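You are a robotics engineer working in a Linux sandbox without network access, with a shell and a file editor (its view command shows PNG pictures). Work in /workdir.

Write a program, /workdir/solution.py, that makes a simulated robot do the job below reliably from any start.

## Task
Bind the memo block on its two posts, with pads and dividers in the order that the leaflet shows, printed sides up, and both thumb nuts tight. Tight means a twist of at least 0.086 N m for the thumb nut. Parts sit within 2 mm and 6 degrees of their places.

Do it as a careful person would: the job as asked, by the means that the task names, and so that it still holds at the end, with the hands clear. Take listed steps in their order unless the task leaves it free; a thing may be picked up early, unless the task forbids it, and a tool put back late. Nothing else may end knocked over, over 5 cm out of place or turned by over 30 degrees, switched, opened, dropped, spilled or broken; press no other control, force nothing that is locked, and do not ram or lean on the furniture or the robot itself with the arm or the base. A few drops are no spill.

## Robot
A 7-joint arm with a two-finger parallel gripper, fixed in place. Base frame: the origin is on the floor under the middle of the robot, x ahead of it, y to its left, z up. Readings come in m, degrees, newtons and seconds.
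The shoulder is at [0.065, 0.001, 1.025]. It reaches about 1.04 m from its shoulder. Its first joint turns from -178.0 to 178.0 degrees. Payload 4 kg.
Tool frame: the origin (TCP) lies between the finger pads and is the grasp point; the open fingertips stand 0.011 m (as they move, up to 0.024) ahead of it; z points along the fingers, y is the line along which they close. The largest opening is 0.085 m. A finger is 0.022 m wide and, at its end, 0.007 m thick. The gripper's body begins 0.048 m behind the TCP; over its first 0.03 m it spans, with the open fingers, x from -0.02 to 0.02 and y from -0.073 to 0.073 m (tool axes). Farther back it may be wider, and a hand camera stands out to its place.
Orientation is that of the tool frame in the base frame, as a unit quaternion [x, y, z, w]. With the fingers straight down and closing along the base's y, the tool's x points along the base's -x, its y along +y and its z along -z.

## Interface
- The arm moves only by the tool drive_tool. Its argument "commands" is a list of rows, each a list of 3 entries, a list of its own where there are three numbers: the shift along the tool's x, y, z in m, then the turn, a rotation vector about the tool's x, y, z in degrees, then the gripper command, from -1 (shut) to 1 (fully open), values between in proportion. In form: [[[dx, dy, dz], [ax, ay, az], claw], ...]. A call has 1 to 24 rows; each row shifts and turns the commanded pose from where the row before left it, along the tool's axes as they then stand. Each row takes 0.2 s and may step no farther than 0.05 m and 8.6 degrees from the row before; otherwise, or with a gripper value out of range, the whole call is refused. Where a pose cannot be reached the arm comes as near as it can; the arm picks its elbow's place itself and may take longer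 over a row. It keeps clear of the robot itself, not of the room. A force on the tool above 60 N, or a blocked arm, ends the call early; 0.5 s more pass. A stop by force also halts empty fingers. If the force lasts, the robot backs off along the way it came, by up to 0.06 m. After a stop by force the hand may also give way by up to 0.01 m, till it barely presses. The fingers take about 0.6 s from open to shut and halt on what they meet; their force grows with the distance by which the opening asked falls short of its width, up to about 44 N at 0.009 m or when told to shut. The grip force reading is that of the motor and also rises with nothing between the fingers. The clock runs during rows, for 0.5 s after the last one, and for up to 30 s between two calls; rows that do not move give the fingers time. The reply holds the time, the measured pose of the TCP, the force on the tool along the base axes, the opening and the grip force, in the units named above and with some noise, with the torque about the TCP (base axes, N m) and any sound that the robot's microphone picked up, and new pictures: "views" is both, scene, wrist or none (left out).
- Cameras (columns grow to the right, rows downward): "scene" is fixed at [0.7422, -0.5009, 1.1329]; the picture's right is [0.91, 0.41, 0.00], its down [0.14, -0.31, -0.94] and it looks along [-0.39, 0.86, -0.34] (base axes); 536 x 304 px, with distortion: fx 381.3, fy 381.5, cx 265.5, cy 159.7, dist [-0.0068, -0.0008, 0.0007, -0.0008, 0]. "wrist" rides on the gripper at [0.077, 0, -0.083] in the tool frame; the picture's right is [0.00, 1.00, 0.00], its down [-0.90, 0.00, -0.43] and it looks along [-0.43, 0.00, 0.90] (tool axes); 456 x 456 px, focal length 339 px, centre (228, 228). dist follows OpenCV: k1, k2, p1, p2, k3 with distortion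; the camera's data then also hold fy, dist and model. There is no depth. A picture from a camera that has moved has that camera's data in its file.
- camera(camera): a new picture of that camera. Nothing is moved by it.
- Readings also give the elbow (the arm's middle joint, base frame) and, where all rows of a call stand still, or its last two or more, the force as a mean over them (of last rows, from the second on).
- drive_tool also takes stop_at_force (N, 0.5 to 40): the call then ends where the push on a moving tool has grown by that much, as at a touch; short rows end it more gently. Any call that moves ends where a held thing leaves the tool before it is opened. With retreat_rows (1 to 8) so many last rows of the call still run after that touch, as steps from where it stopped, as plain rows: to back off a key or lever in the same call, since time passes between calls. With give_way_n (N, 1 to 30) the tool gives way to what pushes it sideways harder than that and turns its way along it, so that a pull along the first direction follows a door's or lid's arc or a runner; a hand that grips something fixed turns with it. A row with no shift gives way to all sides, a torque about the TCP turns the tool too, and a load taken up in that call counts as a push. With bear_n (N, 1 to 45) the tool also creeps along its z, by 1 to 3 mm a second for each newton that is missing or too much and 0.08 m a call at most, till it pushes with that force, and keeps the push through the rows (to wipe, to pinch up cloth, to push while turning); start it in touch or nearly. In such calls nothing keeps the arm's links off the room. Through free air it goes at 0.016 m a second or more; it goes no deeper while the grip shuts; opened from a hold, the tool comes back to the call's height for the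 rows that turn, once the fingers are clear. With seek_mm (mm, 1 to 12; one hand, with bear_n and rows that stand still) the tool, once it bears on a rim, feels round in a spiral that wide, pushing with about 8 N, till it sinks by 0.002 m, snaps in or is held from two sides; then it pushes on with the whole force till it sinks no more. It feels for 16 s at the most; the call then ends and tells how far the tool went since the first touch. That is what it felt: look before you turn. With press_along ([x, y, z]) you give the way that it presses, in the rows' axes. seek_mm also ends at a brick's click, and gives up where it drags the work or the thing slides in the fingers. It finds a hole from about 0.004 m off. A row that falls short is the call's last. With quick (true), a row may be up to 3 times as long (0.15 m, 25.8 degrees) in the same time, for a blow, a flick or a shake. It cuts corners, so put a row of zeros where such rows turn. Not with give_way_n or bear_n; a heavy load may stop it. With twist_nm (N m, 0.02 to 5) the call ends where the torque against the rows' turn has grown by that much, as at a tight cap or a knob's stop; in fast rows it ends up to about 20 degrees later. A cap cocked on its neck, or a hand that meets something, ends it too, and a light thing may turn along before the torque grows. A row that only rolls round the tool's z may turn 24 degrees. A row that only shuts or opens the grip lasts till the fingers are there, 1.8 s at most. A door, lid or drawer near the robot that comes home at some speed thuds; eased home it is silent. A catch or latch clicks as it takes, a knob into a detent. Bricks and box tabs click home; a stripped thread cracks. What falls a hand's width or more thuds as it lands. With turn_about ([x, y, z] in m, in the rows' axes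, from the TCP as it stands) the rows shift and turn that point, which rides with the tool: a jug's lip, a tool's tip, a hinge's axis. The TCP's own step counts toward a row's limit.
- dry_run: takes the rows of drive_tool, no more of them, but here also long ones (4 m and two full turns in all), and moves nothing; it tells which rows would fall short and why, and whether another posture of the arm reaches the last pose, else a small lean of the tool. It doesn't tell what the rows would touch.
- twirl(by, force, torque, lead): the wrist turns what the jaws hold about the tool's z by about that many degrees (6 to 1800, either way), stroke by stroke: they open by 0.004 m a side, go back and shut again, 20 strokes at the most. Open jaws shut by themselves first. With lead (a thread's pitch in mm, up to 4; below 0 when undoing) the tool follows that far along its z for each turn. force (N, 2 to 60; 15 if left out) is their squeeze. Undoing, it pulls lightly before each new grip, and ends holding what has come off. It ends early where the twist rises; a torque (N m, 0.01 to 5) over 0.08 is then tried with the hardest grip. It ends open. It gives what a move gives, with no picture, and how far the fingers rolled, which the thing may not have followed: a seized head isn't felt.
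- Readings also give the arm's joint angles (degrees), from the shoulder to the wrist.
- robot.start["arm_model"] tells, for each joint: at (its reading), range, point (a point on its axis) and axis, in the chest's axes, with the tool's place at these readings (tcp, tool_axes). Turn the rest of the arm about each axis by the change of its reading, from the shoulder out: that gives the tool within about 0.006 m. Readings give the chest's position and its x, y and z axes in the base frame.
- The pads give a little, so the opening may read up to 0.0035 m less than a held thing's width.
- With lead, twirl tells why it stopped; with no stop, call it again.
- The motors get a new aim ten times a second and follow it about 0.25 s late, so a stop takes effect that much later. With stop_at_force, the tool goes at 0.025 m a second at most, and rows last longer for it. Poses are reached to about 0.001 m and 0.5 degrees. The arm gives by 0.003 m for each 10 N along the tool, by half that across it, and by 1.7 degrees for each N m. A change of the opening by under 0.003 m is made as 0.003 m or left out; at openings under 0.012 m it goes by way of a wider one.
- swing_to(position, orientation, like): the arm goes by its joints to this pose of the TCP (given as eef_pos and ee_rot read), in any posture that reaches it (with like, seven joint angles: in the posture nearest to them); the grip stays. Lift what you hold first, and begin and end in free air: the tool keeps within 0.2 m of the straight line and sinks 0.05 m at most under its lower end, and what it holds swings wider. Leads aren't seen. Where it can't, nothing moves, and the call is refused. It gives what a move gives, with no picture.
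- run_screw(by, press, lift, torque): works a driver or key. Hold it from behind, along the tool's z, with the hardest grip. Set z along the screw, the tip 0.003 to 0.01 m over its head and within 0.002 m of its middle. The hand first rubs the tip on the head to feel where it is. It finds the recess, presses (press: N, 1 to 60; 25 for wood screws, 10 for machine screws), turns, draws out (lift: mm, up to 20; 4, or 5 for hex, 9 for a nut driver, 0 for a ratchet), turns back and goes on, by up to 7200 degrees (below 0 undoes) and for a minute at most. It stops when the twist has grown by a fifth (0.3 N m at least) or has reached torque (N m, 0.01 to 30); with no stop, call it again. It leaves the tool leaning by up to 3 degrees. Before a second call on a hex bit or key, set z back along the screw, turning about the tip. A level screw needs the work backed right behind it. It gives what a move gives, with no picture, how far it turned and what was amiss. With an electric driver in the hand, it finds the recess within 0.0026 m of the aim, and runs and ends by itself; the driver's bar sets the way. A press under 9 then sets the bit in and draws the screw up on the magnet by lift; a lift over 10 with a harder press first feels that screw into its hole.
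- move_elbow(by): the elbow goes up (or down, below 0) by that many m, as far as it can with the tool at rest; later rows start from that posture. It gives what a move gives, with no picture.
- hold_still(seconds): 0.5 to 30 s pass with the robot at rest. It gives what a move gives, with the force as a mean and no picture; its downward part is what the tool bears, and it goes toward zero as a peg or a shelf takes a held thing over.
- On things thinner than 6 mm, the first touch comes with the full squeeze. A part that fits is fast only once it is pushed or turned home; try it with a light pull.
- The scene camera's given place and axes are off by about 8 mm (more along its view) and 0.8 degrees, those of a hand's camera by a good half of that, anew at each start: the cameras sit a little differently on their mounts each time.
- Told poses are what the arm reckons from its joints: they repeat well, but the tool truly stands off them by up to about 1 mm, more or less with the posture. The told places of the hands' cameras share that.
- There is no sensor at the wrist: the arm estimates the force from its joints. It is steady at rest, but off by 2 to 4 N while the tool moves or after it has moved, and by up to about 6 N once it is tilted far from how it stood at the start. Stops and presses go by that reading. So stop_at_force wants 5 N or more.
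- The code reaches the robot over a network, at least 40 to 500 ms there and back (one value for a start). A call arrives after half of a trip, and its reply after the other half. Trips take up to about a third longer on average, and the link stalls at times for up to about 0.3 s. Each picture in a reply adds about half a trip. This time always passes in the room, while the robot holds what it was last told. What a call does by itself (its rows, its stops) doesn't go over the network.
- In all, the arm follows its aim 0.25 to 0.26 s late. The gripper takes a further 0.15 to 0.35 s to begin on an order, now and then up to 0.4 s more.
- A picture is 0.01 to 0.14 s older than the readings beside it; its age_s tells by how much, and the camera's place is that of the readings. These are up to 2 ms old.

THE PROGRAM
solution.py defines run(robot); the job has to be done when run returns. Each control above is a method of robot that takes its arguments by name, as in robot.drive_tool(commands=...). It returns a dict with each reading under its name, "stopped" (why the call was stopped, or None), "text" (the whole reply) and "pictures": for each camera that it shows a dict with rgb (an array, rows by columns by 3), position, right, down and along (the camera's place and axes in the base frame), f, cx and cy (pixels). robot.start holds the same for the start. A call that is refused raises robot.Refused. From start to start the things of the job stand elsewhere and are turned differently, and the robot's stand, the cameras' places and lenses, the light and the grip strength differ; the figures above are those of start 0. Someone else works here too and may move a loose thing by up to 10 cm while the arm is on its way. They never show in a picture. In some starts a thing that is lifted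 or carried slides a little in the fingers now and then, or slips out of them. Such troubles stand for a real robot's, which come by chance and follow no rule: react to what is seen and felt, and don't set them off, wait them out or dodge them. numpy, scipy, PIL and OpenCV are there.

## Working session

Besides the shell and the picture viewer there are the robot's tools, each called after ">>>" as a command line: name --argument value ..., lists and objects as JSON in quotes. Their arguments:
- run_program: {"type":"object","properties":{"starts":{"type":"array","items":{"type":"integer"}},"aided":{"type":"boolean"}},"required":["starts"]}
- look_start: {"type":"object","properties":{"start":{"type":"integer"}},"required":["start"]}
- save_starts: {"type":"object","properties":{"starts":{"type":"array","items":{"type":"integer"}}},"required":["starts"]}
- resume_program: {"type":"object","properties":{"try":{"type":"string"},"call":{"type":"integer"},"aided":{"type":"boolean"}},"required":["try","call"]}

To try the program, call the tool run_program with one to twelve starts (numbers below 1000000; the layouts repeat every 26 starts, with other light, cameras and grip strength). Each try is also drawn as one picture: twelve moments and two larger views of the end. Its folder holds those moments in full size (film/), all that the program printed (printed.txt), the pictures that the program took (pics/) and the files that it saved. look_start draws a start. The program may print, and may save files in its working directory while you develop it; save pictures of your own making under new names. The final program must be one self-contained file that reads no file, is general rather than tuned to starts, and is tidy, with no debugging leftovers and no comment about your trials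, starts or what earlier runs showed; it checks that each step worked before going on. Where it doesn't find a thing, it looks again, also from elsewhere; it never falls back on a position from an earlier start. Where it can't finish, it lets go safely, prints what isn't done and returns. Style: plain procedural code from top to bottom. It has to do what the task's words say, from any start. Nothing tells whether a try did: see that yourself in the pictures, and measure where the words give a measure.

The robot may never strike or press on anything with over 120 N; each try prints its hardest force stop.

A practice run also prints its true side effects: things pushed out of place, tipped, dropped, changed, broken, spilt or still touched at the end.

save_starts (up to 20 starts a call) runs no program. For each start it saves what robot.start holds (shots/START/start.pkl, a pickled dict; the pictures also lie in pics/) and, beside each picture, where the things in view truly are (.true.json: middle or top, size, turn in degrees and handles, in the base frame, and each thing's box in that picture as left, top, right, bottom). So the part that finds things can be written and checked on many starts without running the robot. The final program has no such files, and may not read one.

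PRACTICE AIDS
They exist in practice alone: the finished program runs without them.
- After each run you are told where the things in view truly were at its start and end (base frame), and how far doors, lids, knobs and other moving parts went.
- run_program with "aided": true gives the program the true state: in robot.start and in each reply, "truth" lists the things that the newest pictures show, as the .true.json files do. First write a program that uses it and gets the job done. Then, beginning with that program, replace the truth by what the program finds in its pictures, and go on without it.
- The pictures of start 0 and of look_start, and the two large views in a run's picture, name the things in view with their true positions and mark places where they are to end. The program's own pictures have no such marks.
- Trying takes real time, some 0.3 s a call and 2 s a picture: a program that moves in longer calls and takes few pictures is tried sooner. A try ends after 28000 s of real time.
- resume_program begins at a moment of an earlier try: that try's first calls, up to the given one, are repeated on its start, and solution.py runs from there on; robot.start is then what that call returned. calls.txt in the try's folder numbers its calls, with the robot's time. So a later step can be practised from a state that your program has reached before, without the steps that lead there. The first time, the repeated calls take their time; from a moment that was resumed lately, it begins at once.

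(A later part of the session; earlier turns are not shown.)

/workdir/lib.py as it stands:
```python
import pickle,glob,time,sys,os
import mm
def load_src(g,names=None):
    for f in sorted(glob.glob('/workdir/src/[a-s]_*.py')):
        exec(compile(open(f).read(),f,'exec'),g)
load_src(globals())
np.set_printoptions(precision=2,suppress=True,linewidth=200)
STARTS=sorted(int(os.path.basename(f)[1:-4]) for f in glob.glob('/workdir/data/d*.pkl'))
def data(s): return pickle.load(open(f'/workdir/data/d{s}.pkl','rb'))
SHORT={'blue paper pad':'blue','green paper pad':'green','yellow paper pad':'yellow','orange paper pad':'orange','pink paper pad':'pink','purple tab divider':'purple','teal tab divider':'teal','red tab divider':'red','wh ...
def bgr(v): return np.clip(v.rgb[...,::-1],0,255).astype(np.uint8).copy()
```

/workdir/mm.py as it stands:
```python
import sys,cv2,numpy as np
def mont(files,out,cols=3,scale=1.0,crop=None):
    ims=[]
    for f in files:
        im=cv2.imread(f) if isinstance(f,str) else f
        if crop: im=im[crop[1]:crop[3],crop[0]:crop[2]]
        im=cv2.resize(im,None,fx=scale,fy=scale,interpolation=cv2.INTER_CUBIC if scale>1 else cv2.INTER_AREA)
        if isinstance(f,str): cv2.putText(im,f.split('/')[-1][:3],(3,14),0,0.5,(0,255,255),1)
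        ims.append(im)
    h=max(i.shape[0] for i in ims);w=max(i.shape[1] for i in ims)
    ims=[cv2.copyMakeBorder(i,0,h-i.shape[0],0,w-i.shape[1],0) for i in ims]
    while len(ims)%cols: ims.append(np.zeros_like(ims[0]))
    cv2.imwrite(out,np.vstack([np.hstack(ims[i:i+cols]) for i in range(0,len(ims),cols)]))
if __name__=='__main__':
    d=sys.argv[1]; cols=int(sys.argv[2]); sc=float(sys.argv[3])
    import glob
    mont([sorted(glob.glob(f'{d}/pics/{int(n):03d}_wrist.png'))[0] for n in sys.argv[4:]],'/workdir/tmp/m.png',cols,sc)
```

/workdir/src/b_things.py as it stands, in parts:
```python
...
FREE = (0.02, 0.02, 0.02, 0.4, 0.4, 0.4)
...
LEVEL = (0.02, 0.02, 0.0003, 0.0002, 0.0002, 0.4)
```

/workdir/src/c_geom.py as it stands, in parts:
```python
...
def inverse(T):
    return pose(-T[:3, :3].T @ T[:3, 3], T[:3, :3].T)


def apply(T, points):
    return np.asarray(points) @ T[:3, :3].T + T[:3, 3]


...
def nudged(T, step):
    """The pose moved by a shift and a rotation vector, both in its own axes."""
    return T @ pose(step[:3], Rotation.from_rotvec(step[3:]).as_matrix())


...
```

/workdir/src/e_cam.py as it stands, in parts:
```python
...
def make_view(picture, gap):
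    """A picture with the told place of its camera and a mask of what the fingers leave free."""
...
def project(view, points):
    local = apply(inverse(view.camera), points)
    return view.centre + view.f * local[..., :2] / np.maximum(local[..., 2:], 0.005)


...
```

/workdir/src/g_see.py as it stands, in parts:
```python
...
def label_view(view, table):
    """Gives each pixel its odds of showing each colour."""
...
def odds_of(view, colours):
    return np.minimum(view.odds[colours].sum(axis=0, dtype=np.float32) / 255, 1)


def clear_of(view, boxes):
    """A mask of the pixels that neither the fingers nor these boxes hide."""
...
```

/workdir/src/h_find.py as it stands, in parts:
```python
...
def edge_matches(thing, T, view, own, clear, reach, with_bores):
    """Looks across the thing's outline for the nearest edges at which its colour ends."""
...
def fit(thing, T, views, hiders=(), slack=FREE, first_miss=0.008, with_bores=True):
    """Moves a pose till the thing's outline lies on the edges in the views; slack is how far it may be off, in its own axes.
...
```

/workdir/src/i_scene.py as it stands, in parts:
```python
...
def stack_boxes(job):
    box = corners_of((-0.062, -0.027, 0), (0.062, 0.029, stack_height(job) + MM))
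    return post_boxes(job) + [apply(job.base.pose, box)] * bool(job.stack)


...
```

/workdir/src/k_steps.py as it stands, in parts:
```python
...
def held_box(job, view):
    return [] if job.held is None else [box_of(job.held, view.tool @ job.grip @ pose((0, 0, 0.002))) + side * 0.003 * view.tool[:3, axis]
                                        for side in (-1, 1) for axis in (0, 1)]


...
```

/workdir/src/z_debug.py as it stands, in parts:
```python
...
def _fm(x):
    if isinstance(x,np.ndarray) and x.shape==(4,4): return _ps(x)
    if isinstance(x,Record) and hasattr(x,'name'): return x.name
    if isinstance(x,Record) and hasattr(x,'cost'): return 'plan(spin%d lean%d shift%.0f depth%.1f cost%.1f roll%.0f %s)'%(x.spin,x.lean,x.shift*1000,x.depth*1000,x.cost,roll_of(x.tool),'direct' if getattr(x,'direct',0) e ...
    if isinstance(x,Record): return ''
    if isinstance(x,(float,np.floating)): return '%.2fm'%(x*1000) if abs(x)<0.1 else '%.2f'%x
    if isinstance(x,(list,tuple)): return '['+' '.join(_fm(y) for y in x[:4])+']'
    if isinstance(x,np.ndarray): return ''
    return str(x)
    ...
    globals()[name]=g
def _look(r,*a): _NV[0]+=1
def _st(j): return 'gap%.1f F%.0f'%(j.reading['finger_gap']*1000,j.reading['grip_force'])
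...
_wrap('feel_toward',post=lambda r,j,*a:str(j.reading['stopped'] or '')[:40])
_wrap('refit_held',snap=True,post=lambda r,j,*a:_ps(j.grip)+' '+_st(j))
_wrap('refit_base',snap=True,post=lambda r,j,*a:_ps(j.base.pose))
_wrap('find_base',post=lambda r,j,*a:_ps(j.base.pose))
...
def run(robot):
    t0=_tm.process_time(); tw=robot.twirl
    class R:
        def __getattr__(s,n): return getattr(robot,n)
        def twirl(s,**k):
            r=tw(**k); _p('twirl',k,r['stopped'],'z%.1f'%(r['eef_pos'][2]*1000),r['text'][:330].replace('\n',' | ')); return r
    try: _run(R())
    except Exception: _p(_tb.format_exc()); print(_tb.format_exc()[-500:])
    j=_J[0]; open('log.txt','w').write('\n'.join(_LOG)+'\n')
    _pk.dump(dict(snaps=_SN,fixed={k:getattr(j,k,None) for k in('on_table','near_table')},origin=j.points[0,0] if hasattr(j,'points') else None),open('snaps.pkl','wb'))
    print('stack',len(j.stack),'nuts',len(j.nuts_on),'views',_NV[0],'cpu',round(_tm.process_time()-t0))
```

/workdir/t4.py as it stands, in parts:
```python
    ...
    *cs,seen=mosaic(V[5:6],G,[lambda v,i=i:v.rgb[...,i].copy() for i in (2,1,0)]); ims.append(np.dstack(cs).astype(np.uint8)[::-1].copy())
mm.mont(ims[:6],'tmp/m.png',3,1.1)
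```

```bash
cd /workdir && cat > dbg.py <<'E'
from lib import *
import json,copy
class Run:
    def __init__(s,d):
        s.d=sorted(glob.glob(f'/workdir/runs/*{d}'))[-1]; s.S=pickle.load(open(s.d+'/snaps.pkl','rb')); s.pics=sorted(glob.glob(s.d+'/pics/*_wrist.png'),key=lambda f:int(os.path.basename(f).split('_')[0]))
        s.pics=[p for p in s.pics if not os.path.basename(p).startswith('000')]
    def job(s,n,tag=''):
        c=[x for x in s.S['snaps'] if x[1]==n and x[0].startswith(tag)] or [x for x in s.S['snaps'] if x[1]<=n and x[0].startswith(tag)][-1:]
        j=Record(**copy.deepcopy(c[0][2]),**s.S['fixed']); h,w=j.on_table.shape
        j.points=np.dstack([*np.meshgrid(np.arange(w)*0.002,np.arange(h)*0.002),np.zeros((h,w))])+s.S['origin']; return j
    def view(s,n,j):
        f=s.pics[n-1]; p=json.load(open(f[:-4]+'.json')); p=p.get('camera',p) if isinstance(p.get('camera'),dict) else p; p['rgb']=cv2.imread(f)[...,::-1]
        g=s.S['gaps'][n-1] if 'gaps' in s.S else (2*j.held.half[1] if j.held else j.gap)
        v=make_view(p,g); v.camera=nudged(v.told,j.mount); label_view(v,j.green); return v
def get(j,name): return [t for t in j.loose+j.stack+([j.held] if j.held else []) if t.name==name][0]
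def dots(im,uv,c,k=1,r=5):
    for q in uv: cv2.circle(im,tuple(np.round(((q+.5)*k-.5)*8).astype(int).clip(-9999,99999).tolist()),r,c,-1,cv2.LINE_AA,3)
def overlay(v,things,hiders=(),k=1,matches=True):
    im=cv2.resize(bgr(v),None,fx=k,fy=k,interpolation=cv2.INTER_CUBIC); cl=clear_of(v,hiders)
    if len(hiders): im[cv2.resize(cl,None,fx=k,fy=k)<0.5]//=2
    for p,T in things:
        if T is None: continue
        dots(im,project(v,apply(T,np.vstack([p.rim,p.bores])[:,:3])),(0,255,255),k,4)
        if matches:
            m=edge_matches(p,T,v,odds_of(v,p.colours),cl,3,True); uv=project(v,apply(T,m.points)); e=m.target-np.sum(uv*m.across,1)
            q=uv+m.across*e[:,None]; dots(im,q[abs(e)<1.2],(0,255,0),k,7); dots(im,q[abs(e)>=1.2],(0,0,255),k,7)
    return im
def scene(v,j,k=1): return overlay(v,[(t,t.pose) for t in j.loose],k=k,matches=False)
E
sed -i "s/^def _look(r,\*a): _NV\[0\]+=1/_GAPS=[]\ndef _look(r,*a): _NV[0]+=1; _GAPS.append(r.gap)/; s/dict(snaps=_SN,/dict(snaps=_SN,gaps=_GAPS,/" src/z_debug.py
python3 - <<'E'
s=open('/workdir/src/z_debug.py').read()
s=s.replace("    if isinstance(x,(list,tuple)): return","    if isinstance(x,list) and x and isinstance(x[0],np.ndarray): return ''\n    if isinstance(x,(list,tuple)): return")
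open('/workdir/src/z_debug.py','w').write(s)
from dbg import *
ims=[]
for d,n in (('start104',40),('start107',13),('start107',31)):
    r=Run(d); j=r.job(n,'refit_base'); v=r.view(n,j); H=held_box(j,v)+stack_boxes(j)
    T,sh=fit(j.base,j.base.pose,[v],H,LEVEL,0.004); print(sh,T[:3,3]*1000)
    ims.append(overlay(v,[(j.base,T)],H,1.2))
for d,n in (('start107',12),('start107',13),('start107',16)):
    r=Run(d); j=r.job(n+0,'refit_held'); v=r.view(n,j); T,sh=fit(j.held,v.tool@j.grip,[v],(),FREE,0.004); print(sh,Rotation.from_matrix((inverse(v.tool)@T)[:3,:3]).as_euler('xyz',degrees=True))
    ims.append(overlay(v,[(j.held,T)],(),1.2))
mm.mont(ims,'tmp/m.png',3,1)
E
```

```text
0.0 [393.69 421.06 764.5 ]
0.7758620689655172 [358.51 461.53 765.37]
0.7586206896551724 [359.02 462.02 764.65]
0.9468085106382979 [-178.8   -14.07    0.03]
0.8829787234042553 [-175.17  -14.91    0.08]
0.8494623655913979 [-173.87  -14.48    0.07]
```

View /workdir/tmp/m.png

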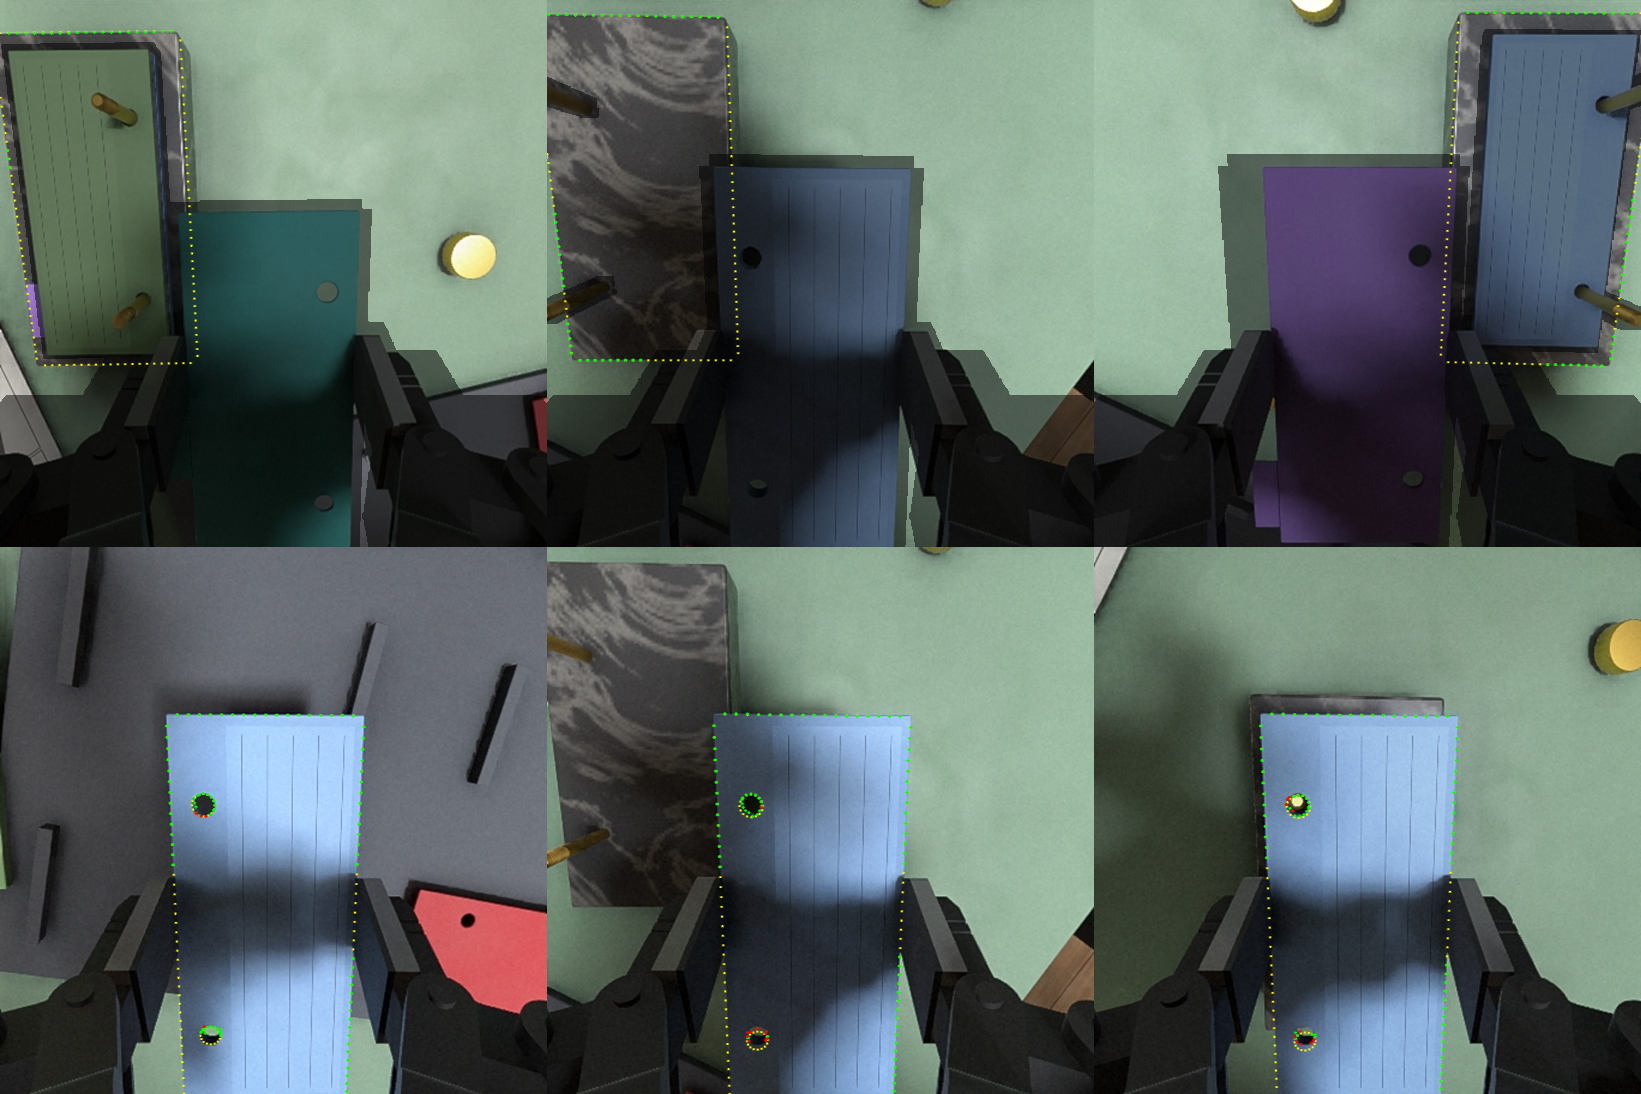

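```bash
cd /workdir; wc -l src/*.py; cat src/a_head.py src/b_things.py src/c_geom.py src/d_arm.py
```

```text
   30 src/a_head.py
   33 src/b_things.py
   81 src/c_geom.py
   93 src/d_arm.py
   71 src/e_cam.py
   66 src/f_shapes.py
   45 src/g_see.py
  121 src/h_find.py
  182 src/i_scene.py
  225 src/j_plan.py
  364 src/k_steps.py
   41 src/t_collect.py
   15 src/t_creep.py
   61 src/t_mech.py
   15 src/t_mech2.py
   24 src/t_mech3.py
   31 src/t_mech4.py
   37 src/t_mech5.py
   63 src/z_debug.py
 1598 total
"""Binds the memo block: stacks its parts on the two posts and tightens both thumb nuts."""
from types import SimpleNamespace as Record

import cv2
import numpy as np
from scipy.optimize import least_squares, linear_sum_assignment
from scipy.spatial.transform import Rotation

MM = 0.001
UP = np.array([0.0, 0.0, 1.0])
TABLE_Z = 0.74

# The arm and its hand, in the tool's axes where they belong to the tool.
SHOULDER = np.array([0.06, 0.0, 1.025])
WRIST_TO_TCP = 0.3095
WRIST_RANGE = (0.285, 0.722)
MAX_ROLL = 160.0
FULL_GAP = 0.085
TIP_BY_GAP = np.array([[0, 12, 25, 42, 51, 55, 68, 85], [23.9, 24.0, 23.7, 22.2, 20.8, 20.1, 16.8, 10.8]]) * MM
CAMERA_AT = np.array([0.077, 0.0, -0.0833])
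CAMERA_AXES = Rotation.from_euler('xyz', [-25.48, 0, 90], degrees=True).as_matrix()


# How things are handled.
OPEN_BY = 0.01
SQUEEZE_BY = 0.0065
HOVER = 0.006
NUT_ROLL = 0.0
NUT_TWIST = 0.125
THREAD_LEAD = 0.8

# Colours from shade to full light, as log(red / green), log(blue / green) and log(green), less those of the table.
COLOURS = {
    'table': [(0.07, -0.13, -1.5), (0.02, -0.04, -0.6), (0.0, 0.0, -0.1), (0.0, 0.0, 0.3)],
    'grey': [(0.22, 0.1, -2.2), (0.17, 0.17, -1.1), (0.15, 0.19, -0.6), (0.15, 0.2, -0.2)],
    'white': [(0.22, 0.07, -0.5), (0.18, 0.12, 0.1), (0.17, 0.15, 0.4), (0.17, 0.15, 0.7)],
    'wood': [(0.45, -0.08, -1.9), (0.42, -0.05, -1.2), (0.38, -0.02, -0.8), (0.33, 0.02, -0.55)],
    'blue': [(0.06, 0.25, -1.3), (0.0, 0.31, -0.8), (-0.04, 0.35, -0.1), (-0.04, 0.31, 0.45)],
    'green': [(0.03, -0.29, -1.2), (-0.01, -0.21, -0.6), (-0.04, -0.15, 0.0), (-0.03, -0.11, 0.5)],
    'yellow': [(0.38, -0.63, -1.1), (0.33, -0.54, -0.5), (0.24, -0.41, 0.2), (0.16, -0.24, 0.5)],
    'orange': [(0.63, -0.4, -1.3), (0.54, -0.3, -0.6), (0.4, -0.21, 0.1), (0.24, -0.13, 0.4)],
    'pink': [(0.6, 0.16, -1.3), (0.54, 0.23, -0.6), (0.43, 0.27, 0.1), (0.3, 0.26, 0.35)],
    'purple': [(0.55, 0.6, -1.8), (0.49, 0.63, -1.2), (0.43, 0.67, -0.6), (0.41, 0.65, 0.0)],
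    'teal': [(-0.5, 0.0, -1.5), (-0.53, 0.05, -0.9), (-0.59, 0.14, -0.1), (-0.55, 0.14, 0.3)],
    'red': [(1.28, 0.02, -2.4), (1.2, 0.05, -1.8), (1.06, 0.15, -1.2), (0.99, 0.18, -0.4)],
    'cream': [(0.33, -0.1, -1.0), (0.28, -0.06, -0.4), (0.22, 0.02, 0.1), (0.17, 0.07, 0.55)],
    'brass': [(0.45, -0.8, -1.9), (0.42, -0.72, -0.9), (0.34, -0.55, 0.05), (0.17, -0.1, 0.5)],
}
LABELS = list(COLOURS) + ['glare']
BRASSY = ('brass', 'yellow', 'glare')
PADS = ('blue', 'green', 'yellow', 'orange', 'pink')
TAB_MIDDLES = {'white': -0.042, 'red': -0.014, 'teal': 0.014, 'purple': 0.042}
POST_X, POST_Y, POST_TOP = 0.036, 0.018, 0.0405
HOLE_Y = 0.017
BASE_HEIGHT, BOARD_HEIGHT, RAIL_HEIGHT = 0.026, 0.006, 0.007
RAILS = [(x, y) for x in (-0.123, -0.027, 0.027, 0.123) for y in (-0.092, 0.0, 0.092)]
PINS = [(-0.105, -0.092), (-0.045, -0.092), (0.045, 0.092), (0.105, 0.092)]
SHEET_COLOURS = [LABELS.index(c) for c in (*PADS, *TAB_MIDDLES, 'cream', 'brass')]

# How far a fit may move a thing, along and about its own axes.
FREE = (0.02, 0.02, 0.02, 0.4, 0.4, 0.4)
NEARLY_LEVEL = (0.02, 0.02, 0.0005, 0.006, 0.006, 0.4)
LEVEL = (0.02, 0.02, 0.0003, 0.0002, 0.0002, 0.4)

# ---------------------------------------------------------------- geometry

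def unit(v):
    return v / np.maximum(np.linalg.norm(v, axis=-1, keepdims=True), 1e-12)


def wrap(degrees):
    return (degrees + 180.0) % 360.0 - 180.0


def turn(axis, degrees):
    return Rotation.from_euler(axis, degrees, degrees=True).as_matrix()


def pose(position, axes=np.eye(3)):
    T = np.eye(4)
    T[:3, :3], T[:3, 3] = axes, position
    return T


def inverse(T):
    return pose(-T[:3, :3].T @ T[:3, 3], T[:3, :3].T)


def apply(T, points):
    return np.asarray(points) @ T[:3, :3].T + T[:3, 3]


def shifted(T, by):
    return pose(T[:3, 3] + by, T[:3, :3])


def nudged(T, step):
    """The pose moved by a shift and a rotation vector, both in its own axes."""
    return T @ pose(step[:3], Rotation.from_rotvec(step[3:]).as_matrix())


def heading(v):
    return np.degrees(np.arctan2(v[1], v[0]))


def toward(degrees):
    return np.array([np.cos(np.radians(degrees)), np.sin(np.radians(degrees)), 0.0])


def bearing(point):
    return heading(point - SHOULDER)


def angle_between(a, b):
    return np.degrees(np.arccos(np.clip(unit(a) @ unit(b), -1, 1)))


def fingers_down(yaw, lean=0.0):
    """Tool axes with the camera toward yaw; a lean takes the wrist away from the camera's side."""
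    return turn('z', yaw) @ np.diag([1.0, -1.0, -1.0]) @ turn('y', lean)


def yaw_of(T):
    """Where the tool's x would point if the tool were stood upright the shortest way."""
    return heading((T[0, 0] - T[1, 1], T[1, 0] + T[0, 1]))


def wrist_of(T):
    return T[:3, 3] - WRIST_TO_TCP * T[:3, 2]


def roll_of(T):
    """How far the camera is turned from pointing away from the robot: about the last joint's angle."""
    return wrap(yaw_of(T) - bearing(wrist_of(T)))


def reachable(T, leeway=0.0):
    span = np.linalg.norm(wrist_of(T) - SHOULDER)
    return WRIST_RANGE[0] - leeway < span < WRIST_RANGE[1] + leeway and abs(roll_of(T)) < MAX_ROLL + 500 * leeway


def tip_ahead(gap):
    return np.interp(gap, *TIP_BY_GAP)



# ---------------------------------------------------------------- moving the arm

def tool_pose(reading):
    return pose(reading['eef_pos'], Rotation.from_quat(reading['ee_rot']).as_matrix())


def note(job, reading, aim=None):
    """Keeps a reply. The commanded pose is the aim, unless the arm has ended somewhere else."""
    job.reading, job.tool = reading, tool_pose(reading)
    off = inverse(job.tool if aim is None else aim) @ job.tool
    near = np.linalg.norm(off[:3, 3]) < 3 * MM and Rotation.from_matrix(off[:3, :3]).magnitude() < 0.025
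    job.aim = aim if aim is not None and near else job.tool
    return near


def between(A, B, step=0.04):
    """Poses along the straight line from A to B. The tool keeps its lean and turns the way that its last joint allows."""
    yaw, end_yaw = yaw_of(A), yaw_of(B)
    swing = roll_of(B) - roll_of(A) + wrap(bearing(wrist_of(B)) - bearing(wrist_of(A)))
    lean = turn('z', -yaw) @ A[:3, :3]
    change = Rotation.from_matrix(turn('z', -end_yaw) @ B[:3, :3] @ lean.T).as_rotvec()
    rotation = abs(swing) + np.degrees(np.linalg.norm(change))
    count = int(max(1, np.ceil(np.linalg.norm(B[:3, 3] - A[:3, 3]) / step), np.ceil(rotation / 8.0)))
    return [pose(A[:3, 3] + k * (B[:3, 3] - A[:3, 3]), turn('z', yaw + k * swing) @ Rotation.from_rotvec(k * change).as_matrix() @ lean)
            for k in np.arange(1, count + 1) / count]


def through(start, *goals, step=0.04):
    path = [start]
    for goal in goals:
        path += between(path[-1], goal, step)
    return path[1:]


def follow(job, path, gap=None, views='none', **options):
    """Drives through the poses, one row each. Tells whether the arm got to the last one unhindered."""
    job.gap = job.gap if gap is None else gap
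    claw = float(np.clip(2 * job.gap / FULL_GAP - 1, -1, 1))
    for first in range(0, len(path), 24):
        part, rows, before = path[first:first + 24], [], job.aim
        for T in part:
            step = inverse(before) @ T
            rows.append([step[:3, 3].tolist(), Rotation.from_matrix(step[:3, :3]).as_rotvec(degrees=True).tolist(), claw])
            before = T
        reading = job.robot.drive_tool(commands=rows, views=views, **options)
        if reading['stopped']:
            line = unit(part[-1][:3, 3] - job.aim[:3, 3])
            note(job, reading, shifted(job.aim, line * (line @ (reading['eef_pos'] - job.aim[:3, 3]))))
            return False
        if not note(job, reading, before):
            return False
    return True


def move(job, *goals, gap=None, step=0.04, **options):
    return follow(job, through(job.aim, *goals, step=step), gap, **options)


def set_gap(job, gap):
    follow(job, [job.aim] * 3, gap)


def feel_toward(job, goal, force=6.0):
    """Goes slowly to the goal, or till the hand touches something. Tells how far short it has stopped."""
    line = unit(goal[:3, 3] - job.aim[:3, 3])
    move(job, goal, step=0.004, stop_at_force=force)
    return line @ (goal[:3, 3] - job.tool[:3, 3])


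def settle_at(job, goal, tolerance=0.3 * MM):
    """Moves to the goal and makes up for what the joints' friction leaves over."""
    move(job, goal, step=0.02)
    for _ in range(3):
        follow(job, [job.aim])
        miss = inverse(job.tool) @ goal
        turned = Rotation.from_matrix(miss[:3, :3]).magnitude()
        if not tolerance < max(np.linalg.norm(miss[:3, 3]), 0.06 * turned) < 3 * MM:
            break
        move(job, nudged(job.aim, 0.8 * np.r_[miss[:3, 3], Rotation.from_matrix(miss[:3, :3]).as_rotvec()]))


def swing(job, goal):
    """Goes by the joints to a pose in free air, with the elbow up."""
    like = [bearing(wrist_of(goal)), 10, 0, 90, 0, 70, roll_of(goal)]
    note(job, job.robot.swing_to(position=goal[:3, 3].tolist(), orientation=Rotation.from_matrix(goal[:3, :3]).as_quat().tolist(),
                                 like=[float(angle) for angle in like]), goal)


def holding(job):
    """Whether the fingers are still shut on the thing that was picked up."""
    return job.held is not None and abs(job.reading['finger_gap'] - 2 * job.held.half[1]) < 4 * MM and job.reading['grip_force'] > 4
```

```bash
cd /workdir; cat src/e_cam.py src/f_shapes.py src/g_see.py
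```

```text
# ---------------------------------------------------------------- pictures

def make_view(picture, gap):
    """A picture with the told place of its camera and a mask of what the fingers leave free."""
    axes = Rotation.from_matrix(np.c_[picture['right'], picture['down'], picture['along']]).as_matrix()
    told = pose(picture['position'], axes)
    view = Record(rgb=np.asarray(picture['rgb'], np.float32), told=told, camera=told, f=picture['f'],
                  centre=np.array([picture['cx'], picture['cy']]) - 0.5)
    view.tool = told @ inverse(pose(CAMERA_AT, CAMERA_AXES))
    view.gap = gap
    return view


def project(view, points):
    local = apply(inverse(view.camera), points)
    return view.centre + view.f * local[..., :2] / np.maximum(local[..., 2:], 0.005)


def rays(camera, view, pixels):
    return unit(np.c_[(pixels - view.centre) / view.f, np.ones(len(pixels))] @ camera[:3, :3].T)


def sample(image, pixels):
    """The image's values at the pixels, which form an array of rows by columns by 2; zero outside."""
    return cv2.remap(image, pixels.astype(np.float32), None, cv2.INTER_LINEAR)


def crossing(pair, mount):
    """For spots that two views share: by how much their rays miss each other, and where they cross."""
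    A, B = nudged(pair.a.told, mount), nudged(pair.b.told, mount)
    ray_a, ray_b = rays(A, pair.a, pair.at_a), rays(B, pair.b, pair.at_b)
    normal, baseline = np.cross(ray_a, ray_b), B[:3, 3] - A[:3, 3]
    size = np.linalg.norm(normal, axis=1) + 1e-9
    depth = np.sum(np.cross(baseline, ray_b) * normal, axis=1) / size ** 2
    return normal @ baseline / size, A[:3, 3] + depth[:, None] * ray_a


def shared_spots(views):
    """Matches small features between all pairs of views."""
    sift = cv2.SIFT_create(contrastThreshold=0.015)
    spots, pairs = [], []
    for view in views:
        grey = cv2.cvtColor(view.rgb.astype(np.uint8), cv2.COLOR_RGB2GRAY)
        points, looks = sift.detectAndCompute(grey, cv2.erode(clear_of(view, ()), np.ones((15, 15))).astype(np.uint8))
        at = np.array([point.pt for point in points]) - 0.25
        for other, other_at, other_looks in spots:
            found = [m for m, second in cv2.BFMatcher().knnMatch(looks, other_looks, 2) if m.distance < 0.7 * second.distance]
            pair = Record(a=view, b=other, at_a=at[[m.queryIdx for m in found]], at_b=other_at[[m.trainIdx for m in found]])
            miss, places = crossing(pair, np.zeros(6))
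            good = (abs(miss) < 0.02) & (abs(places[:, 2] - TABLE_Z - 0.13) < 0.17)
            good &= np.linalg.norm(places - view.told[:3, 3], axis=1) > 0.12
            pair.at_a, pair.at_b = pair.at_a[good], pair.at_b[good]
            pairs.append(pair)
        spots.append((view, at, looks))
    return [pair for pair in pairs if len(pair.at_a) > 3]


def fit_mount(pairs, level_pairs=(), level=0.0):
    """How the hand camera sits off its told place, as a shift and a turn in its own axes.
    The spots of the level pairs are known to lie at that height."""
    def misses(mount):
        heights = [crossing(pair, mount)[1][:, 2] - level for pair in level_pairs]
        apart = [crossing(pair, mount)[0] for pair in [*pairs, *level_pairs]]
        return np.concatenate(apart + heights + [mount[:3] / 20, mount[3:] / 40]) / MM

    mount = np.zeros(6)
    for tolerance in (4.0, 1.0, 0.3):
        mount = least_squares(misses, mount, loss='cauchy', f_scale=tolerance, x_scale=0.01).x
    return mount


# ---------------------------------------------------------------- the things of the job

def straight_rim(start, end, spacing):
    """Points along an edge that has the thing on its left, and their outward normals."""
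    start, end = np.array([*start, 0.0]), np.array([*end, 0.0])
    count = max(2, int(np.linalg.norm(end - start) / spacing))
    points = start + np.linspace(0, 1, count + 2)[1:-1, None] * (end - start)
    return np.c_[points, np.tile(unit(np.cross(end - start, UP)), (count, 1))]


def round_rim(middle, radius, count, outward):
    spokes = np.array([toward(a) for a in np.arange(count) * 360 / count])
    return np.c_[np.array([*middle, 0.0]) + radius * spokes, spokes * outward]


def make_thing(name, colours, size, holes=(), bore=0.0031, tab=None):
    """A flat thing. Its pose is that of the middle of its top face; x is its length, and holes lie toward +y."""
    x, y = size[0] / 2, size[1] / 2
    bulge = [] if tab is None else [(tab - 0.012, -y), (tab - 0.012, -y - 0.008), (tab + 0.012, -y - 0.008), (tab + 0.012, -y)]
    corners = [(-x, -y), *bulge, (x, -y), (x, y), (-x, y)]
    rim = [straight_rim(a, b, x / 20) for a, b in zip(corners, corners[1:] + corners[:1])]
    if name == 'nut':
        rim = [round_rim((0, 0), x, 48, 1)]
    return Record(name=name, colours=[LABELS.index(c) for c in colours], half=np.array([x, y]), thick=size[2], tab=tab,
                  holes=np.array([(*h, 0.0) for h in holes]), rim=np.vstack(rim), pose=None, last_seen=None, failed=[],
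                  bores=np.vstack([np.zeros((0, 6))] + [round_rim(h, bore, 16, -1) for h in holes]))


def make_parts():
    """The flat parts that go on the posts, by name."""
    holes = [(-POST_X, HOLE_Y), (POST_X, HOLE_Y)]
    parts = [make_thing(colour, [colour] + ['brass'] * (colour == 'yellow'), (0.12, 0.052, 0.004), holes) for colour in PADS]
    parts += [make_thing(colour, [colour], (0.12, 0.052, 0.002), holes, tab=tab) for colour, tab in TAB_MIDDLES.items()]
    parts += [make_thing('cover', ['cream'], (0.12, 0.052, 0.0024), holes),
              make_thing('strip', BRASSY, (0.112, 0.014, 0.002), [(-POST_X, 0), (POST_X, 0)], bore=0.0033)]
    return {part.name: part for part in parts}


def make_nut():
    return make_thing('nut', (*BRASSY, 'cream', 'white', 'orange'), (0.022, 0.022, 0.013))


def grid(half, spacing):
    """Points that fill a rectangle about the origin, as rows by columns by 3."""
    x, y = (np.linspace(-h, h, 2 * int(round(h / spacing)) + 1) for h in half)
    return np.dstack([*np.meshgrid(x, y), np.zeros((len(y), len(x)))])


def corners_of(low, high):
    return np.array([(x, y, z) for x in (low[0], high[0]) for y in (low[1], high[1]) for z in (low[2], high[2])])


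def box_of(thing, T):
    below = thing.half + [0, 0.008 * (thing.tab is not None)]
    return apply(T, corners_of([*-below, -thing.thick], [*thing.half, 0]))


def finger_boxes(gap):
    """The corners of the boxes that hold the fingers, in the tool's axes."""
    tip, inner = tip_ahead(gap), gap / 2
    boxes = [corners_of((-0.011, inner, tip - 0.038), (0.011, inner + 0.007, tip)),
             corners_of((-0.011, inner + 0.007, tip - 0.045), (0.011, inner + 0.018, tip - 0.014)),
             corners_of((-0.019, inner - 0.004, tip - 0.075), (0.019, inner + 0.028, tip - 0.04))]
    return boxes + [box * [1, -1, 1] for box in boxes]


# ---------------------------------------------------------------- colours

def log_colours(view):
    levels = np.log(cv2.GaussianBlur(view.rgb, (0, 0), 0.7) + 6)
    return np.dstack([levels[..., 0] - levels[..., 1], levels[..., 2] - levels[..., 1], levels[..., 1]])


def table_colour(views):
    """The green of the table in this light: the commonest greenish colour of the views."""
    pixels = np.vstack([log_colours(view)[::4, ::4].reshape(-1, 3) for view in views])
    pixels = pixels[(pixels[:, 0] < -0.04) & (pixels[:, 1] < -0.04) & (pixels[:, 2] > 4.0)]
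    colour = np.median(pixels, axis=0)
    return np.median(pixels[np.linalg.norm(pixels[:, :2] - colour[:2], axis=1) < 0.06], axis=0)


def label_view(view, table):
    """Gives each pixel its odds of showing each colour."""
    red, blue, level = np.moveaxis(log_colours(view) - table.astype(np.float32), 2, 0)
    spread = 0.036 + 0.02 * np.clip(-level, 0, 2)
    odds = []
    for name, shades in COLOURS.items():
        reds, blues, levels = np.array(shades).T
        off = np.hypot(red - np.interp(level, levels, reds), blue - np.interp(level, levels, blues))
        off = off / spread / (1 + 1.2 * np.hypot(reds[2] - 0.1, blues[2] - 0.05) * (name not in ('green', 'blue')))
        beyond = (level - np.clip(level, levels[0], levels[-1])) / 0.12
        odds.append(((1 + (off ** 2 + beyond ** 2) / 6) ** -4).astype(np.float32))
    odds = np.array(odds) / (np.sum(odds, axis=0) + 0.004)
    glare = np.clip((np.sort(view.rgb, axis=2)[..., 1] - 243) / 8, 0, 1) * np.clip((view.rgb.min(axis=2) - 190) / 30, 0, 1)
    view.odds = np.round(np.concatenate([odds, glare[None]]) * 255).astype(np.uint8)


def odds_of(view, colours):
    return np.minimum(view.odds[colours].sum(axis=0, dtype=np.float32) / 255, 1)


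def clear_of(view, boxes):
    """A mask of the pixels that neither the fingers nor these boxes hide."""
    mask = np.ones(view.rgb.shape[:2], np.uint8)
    for box in [apply(view.camera @ inverse(pose(CAMERA_AT, CAMERA_AXES)), b) for b in finger_boxes(view.gap)] + list(boxes):
        front = box[apply(inverse(view.camera), box)[:, 2] > 0.02]
        if len(front) > 2:
            cv2.fillConvexPoly(mask, cv2.convexHull(np.clip(project(view, front), -9999, 9999).astype(np.int32)), 0)
    return mask.astype(np.float32)
```

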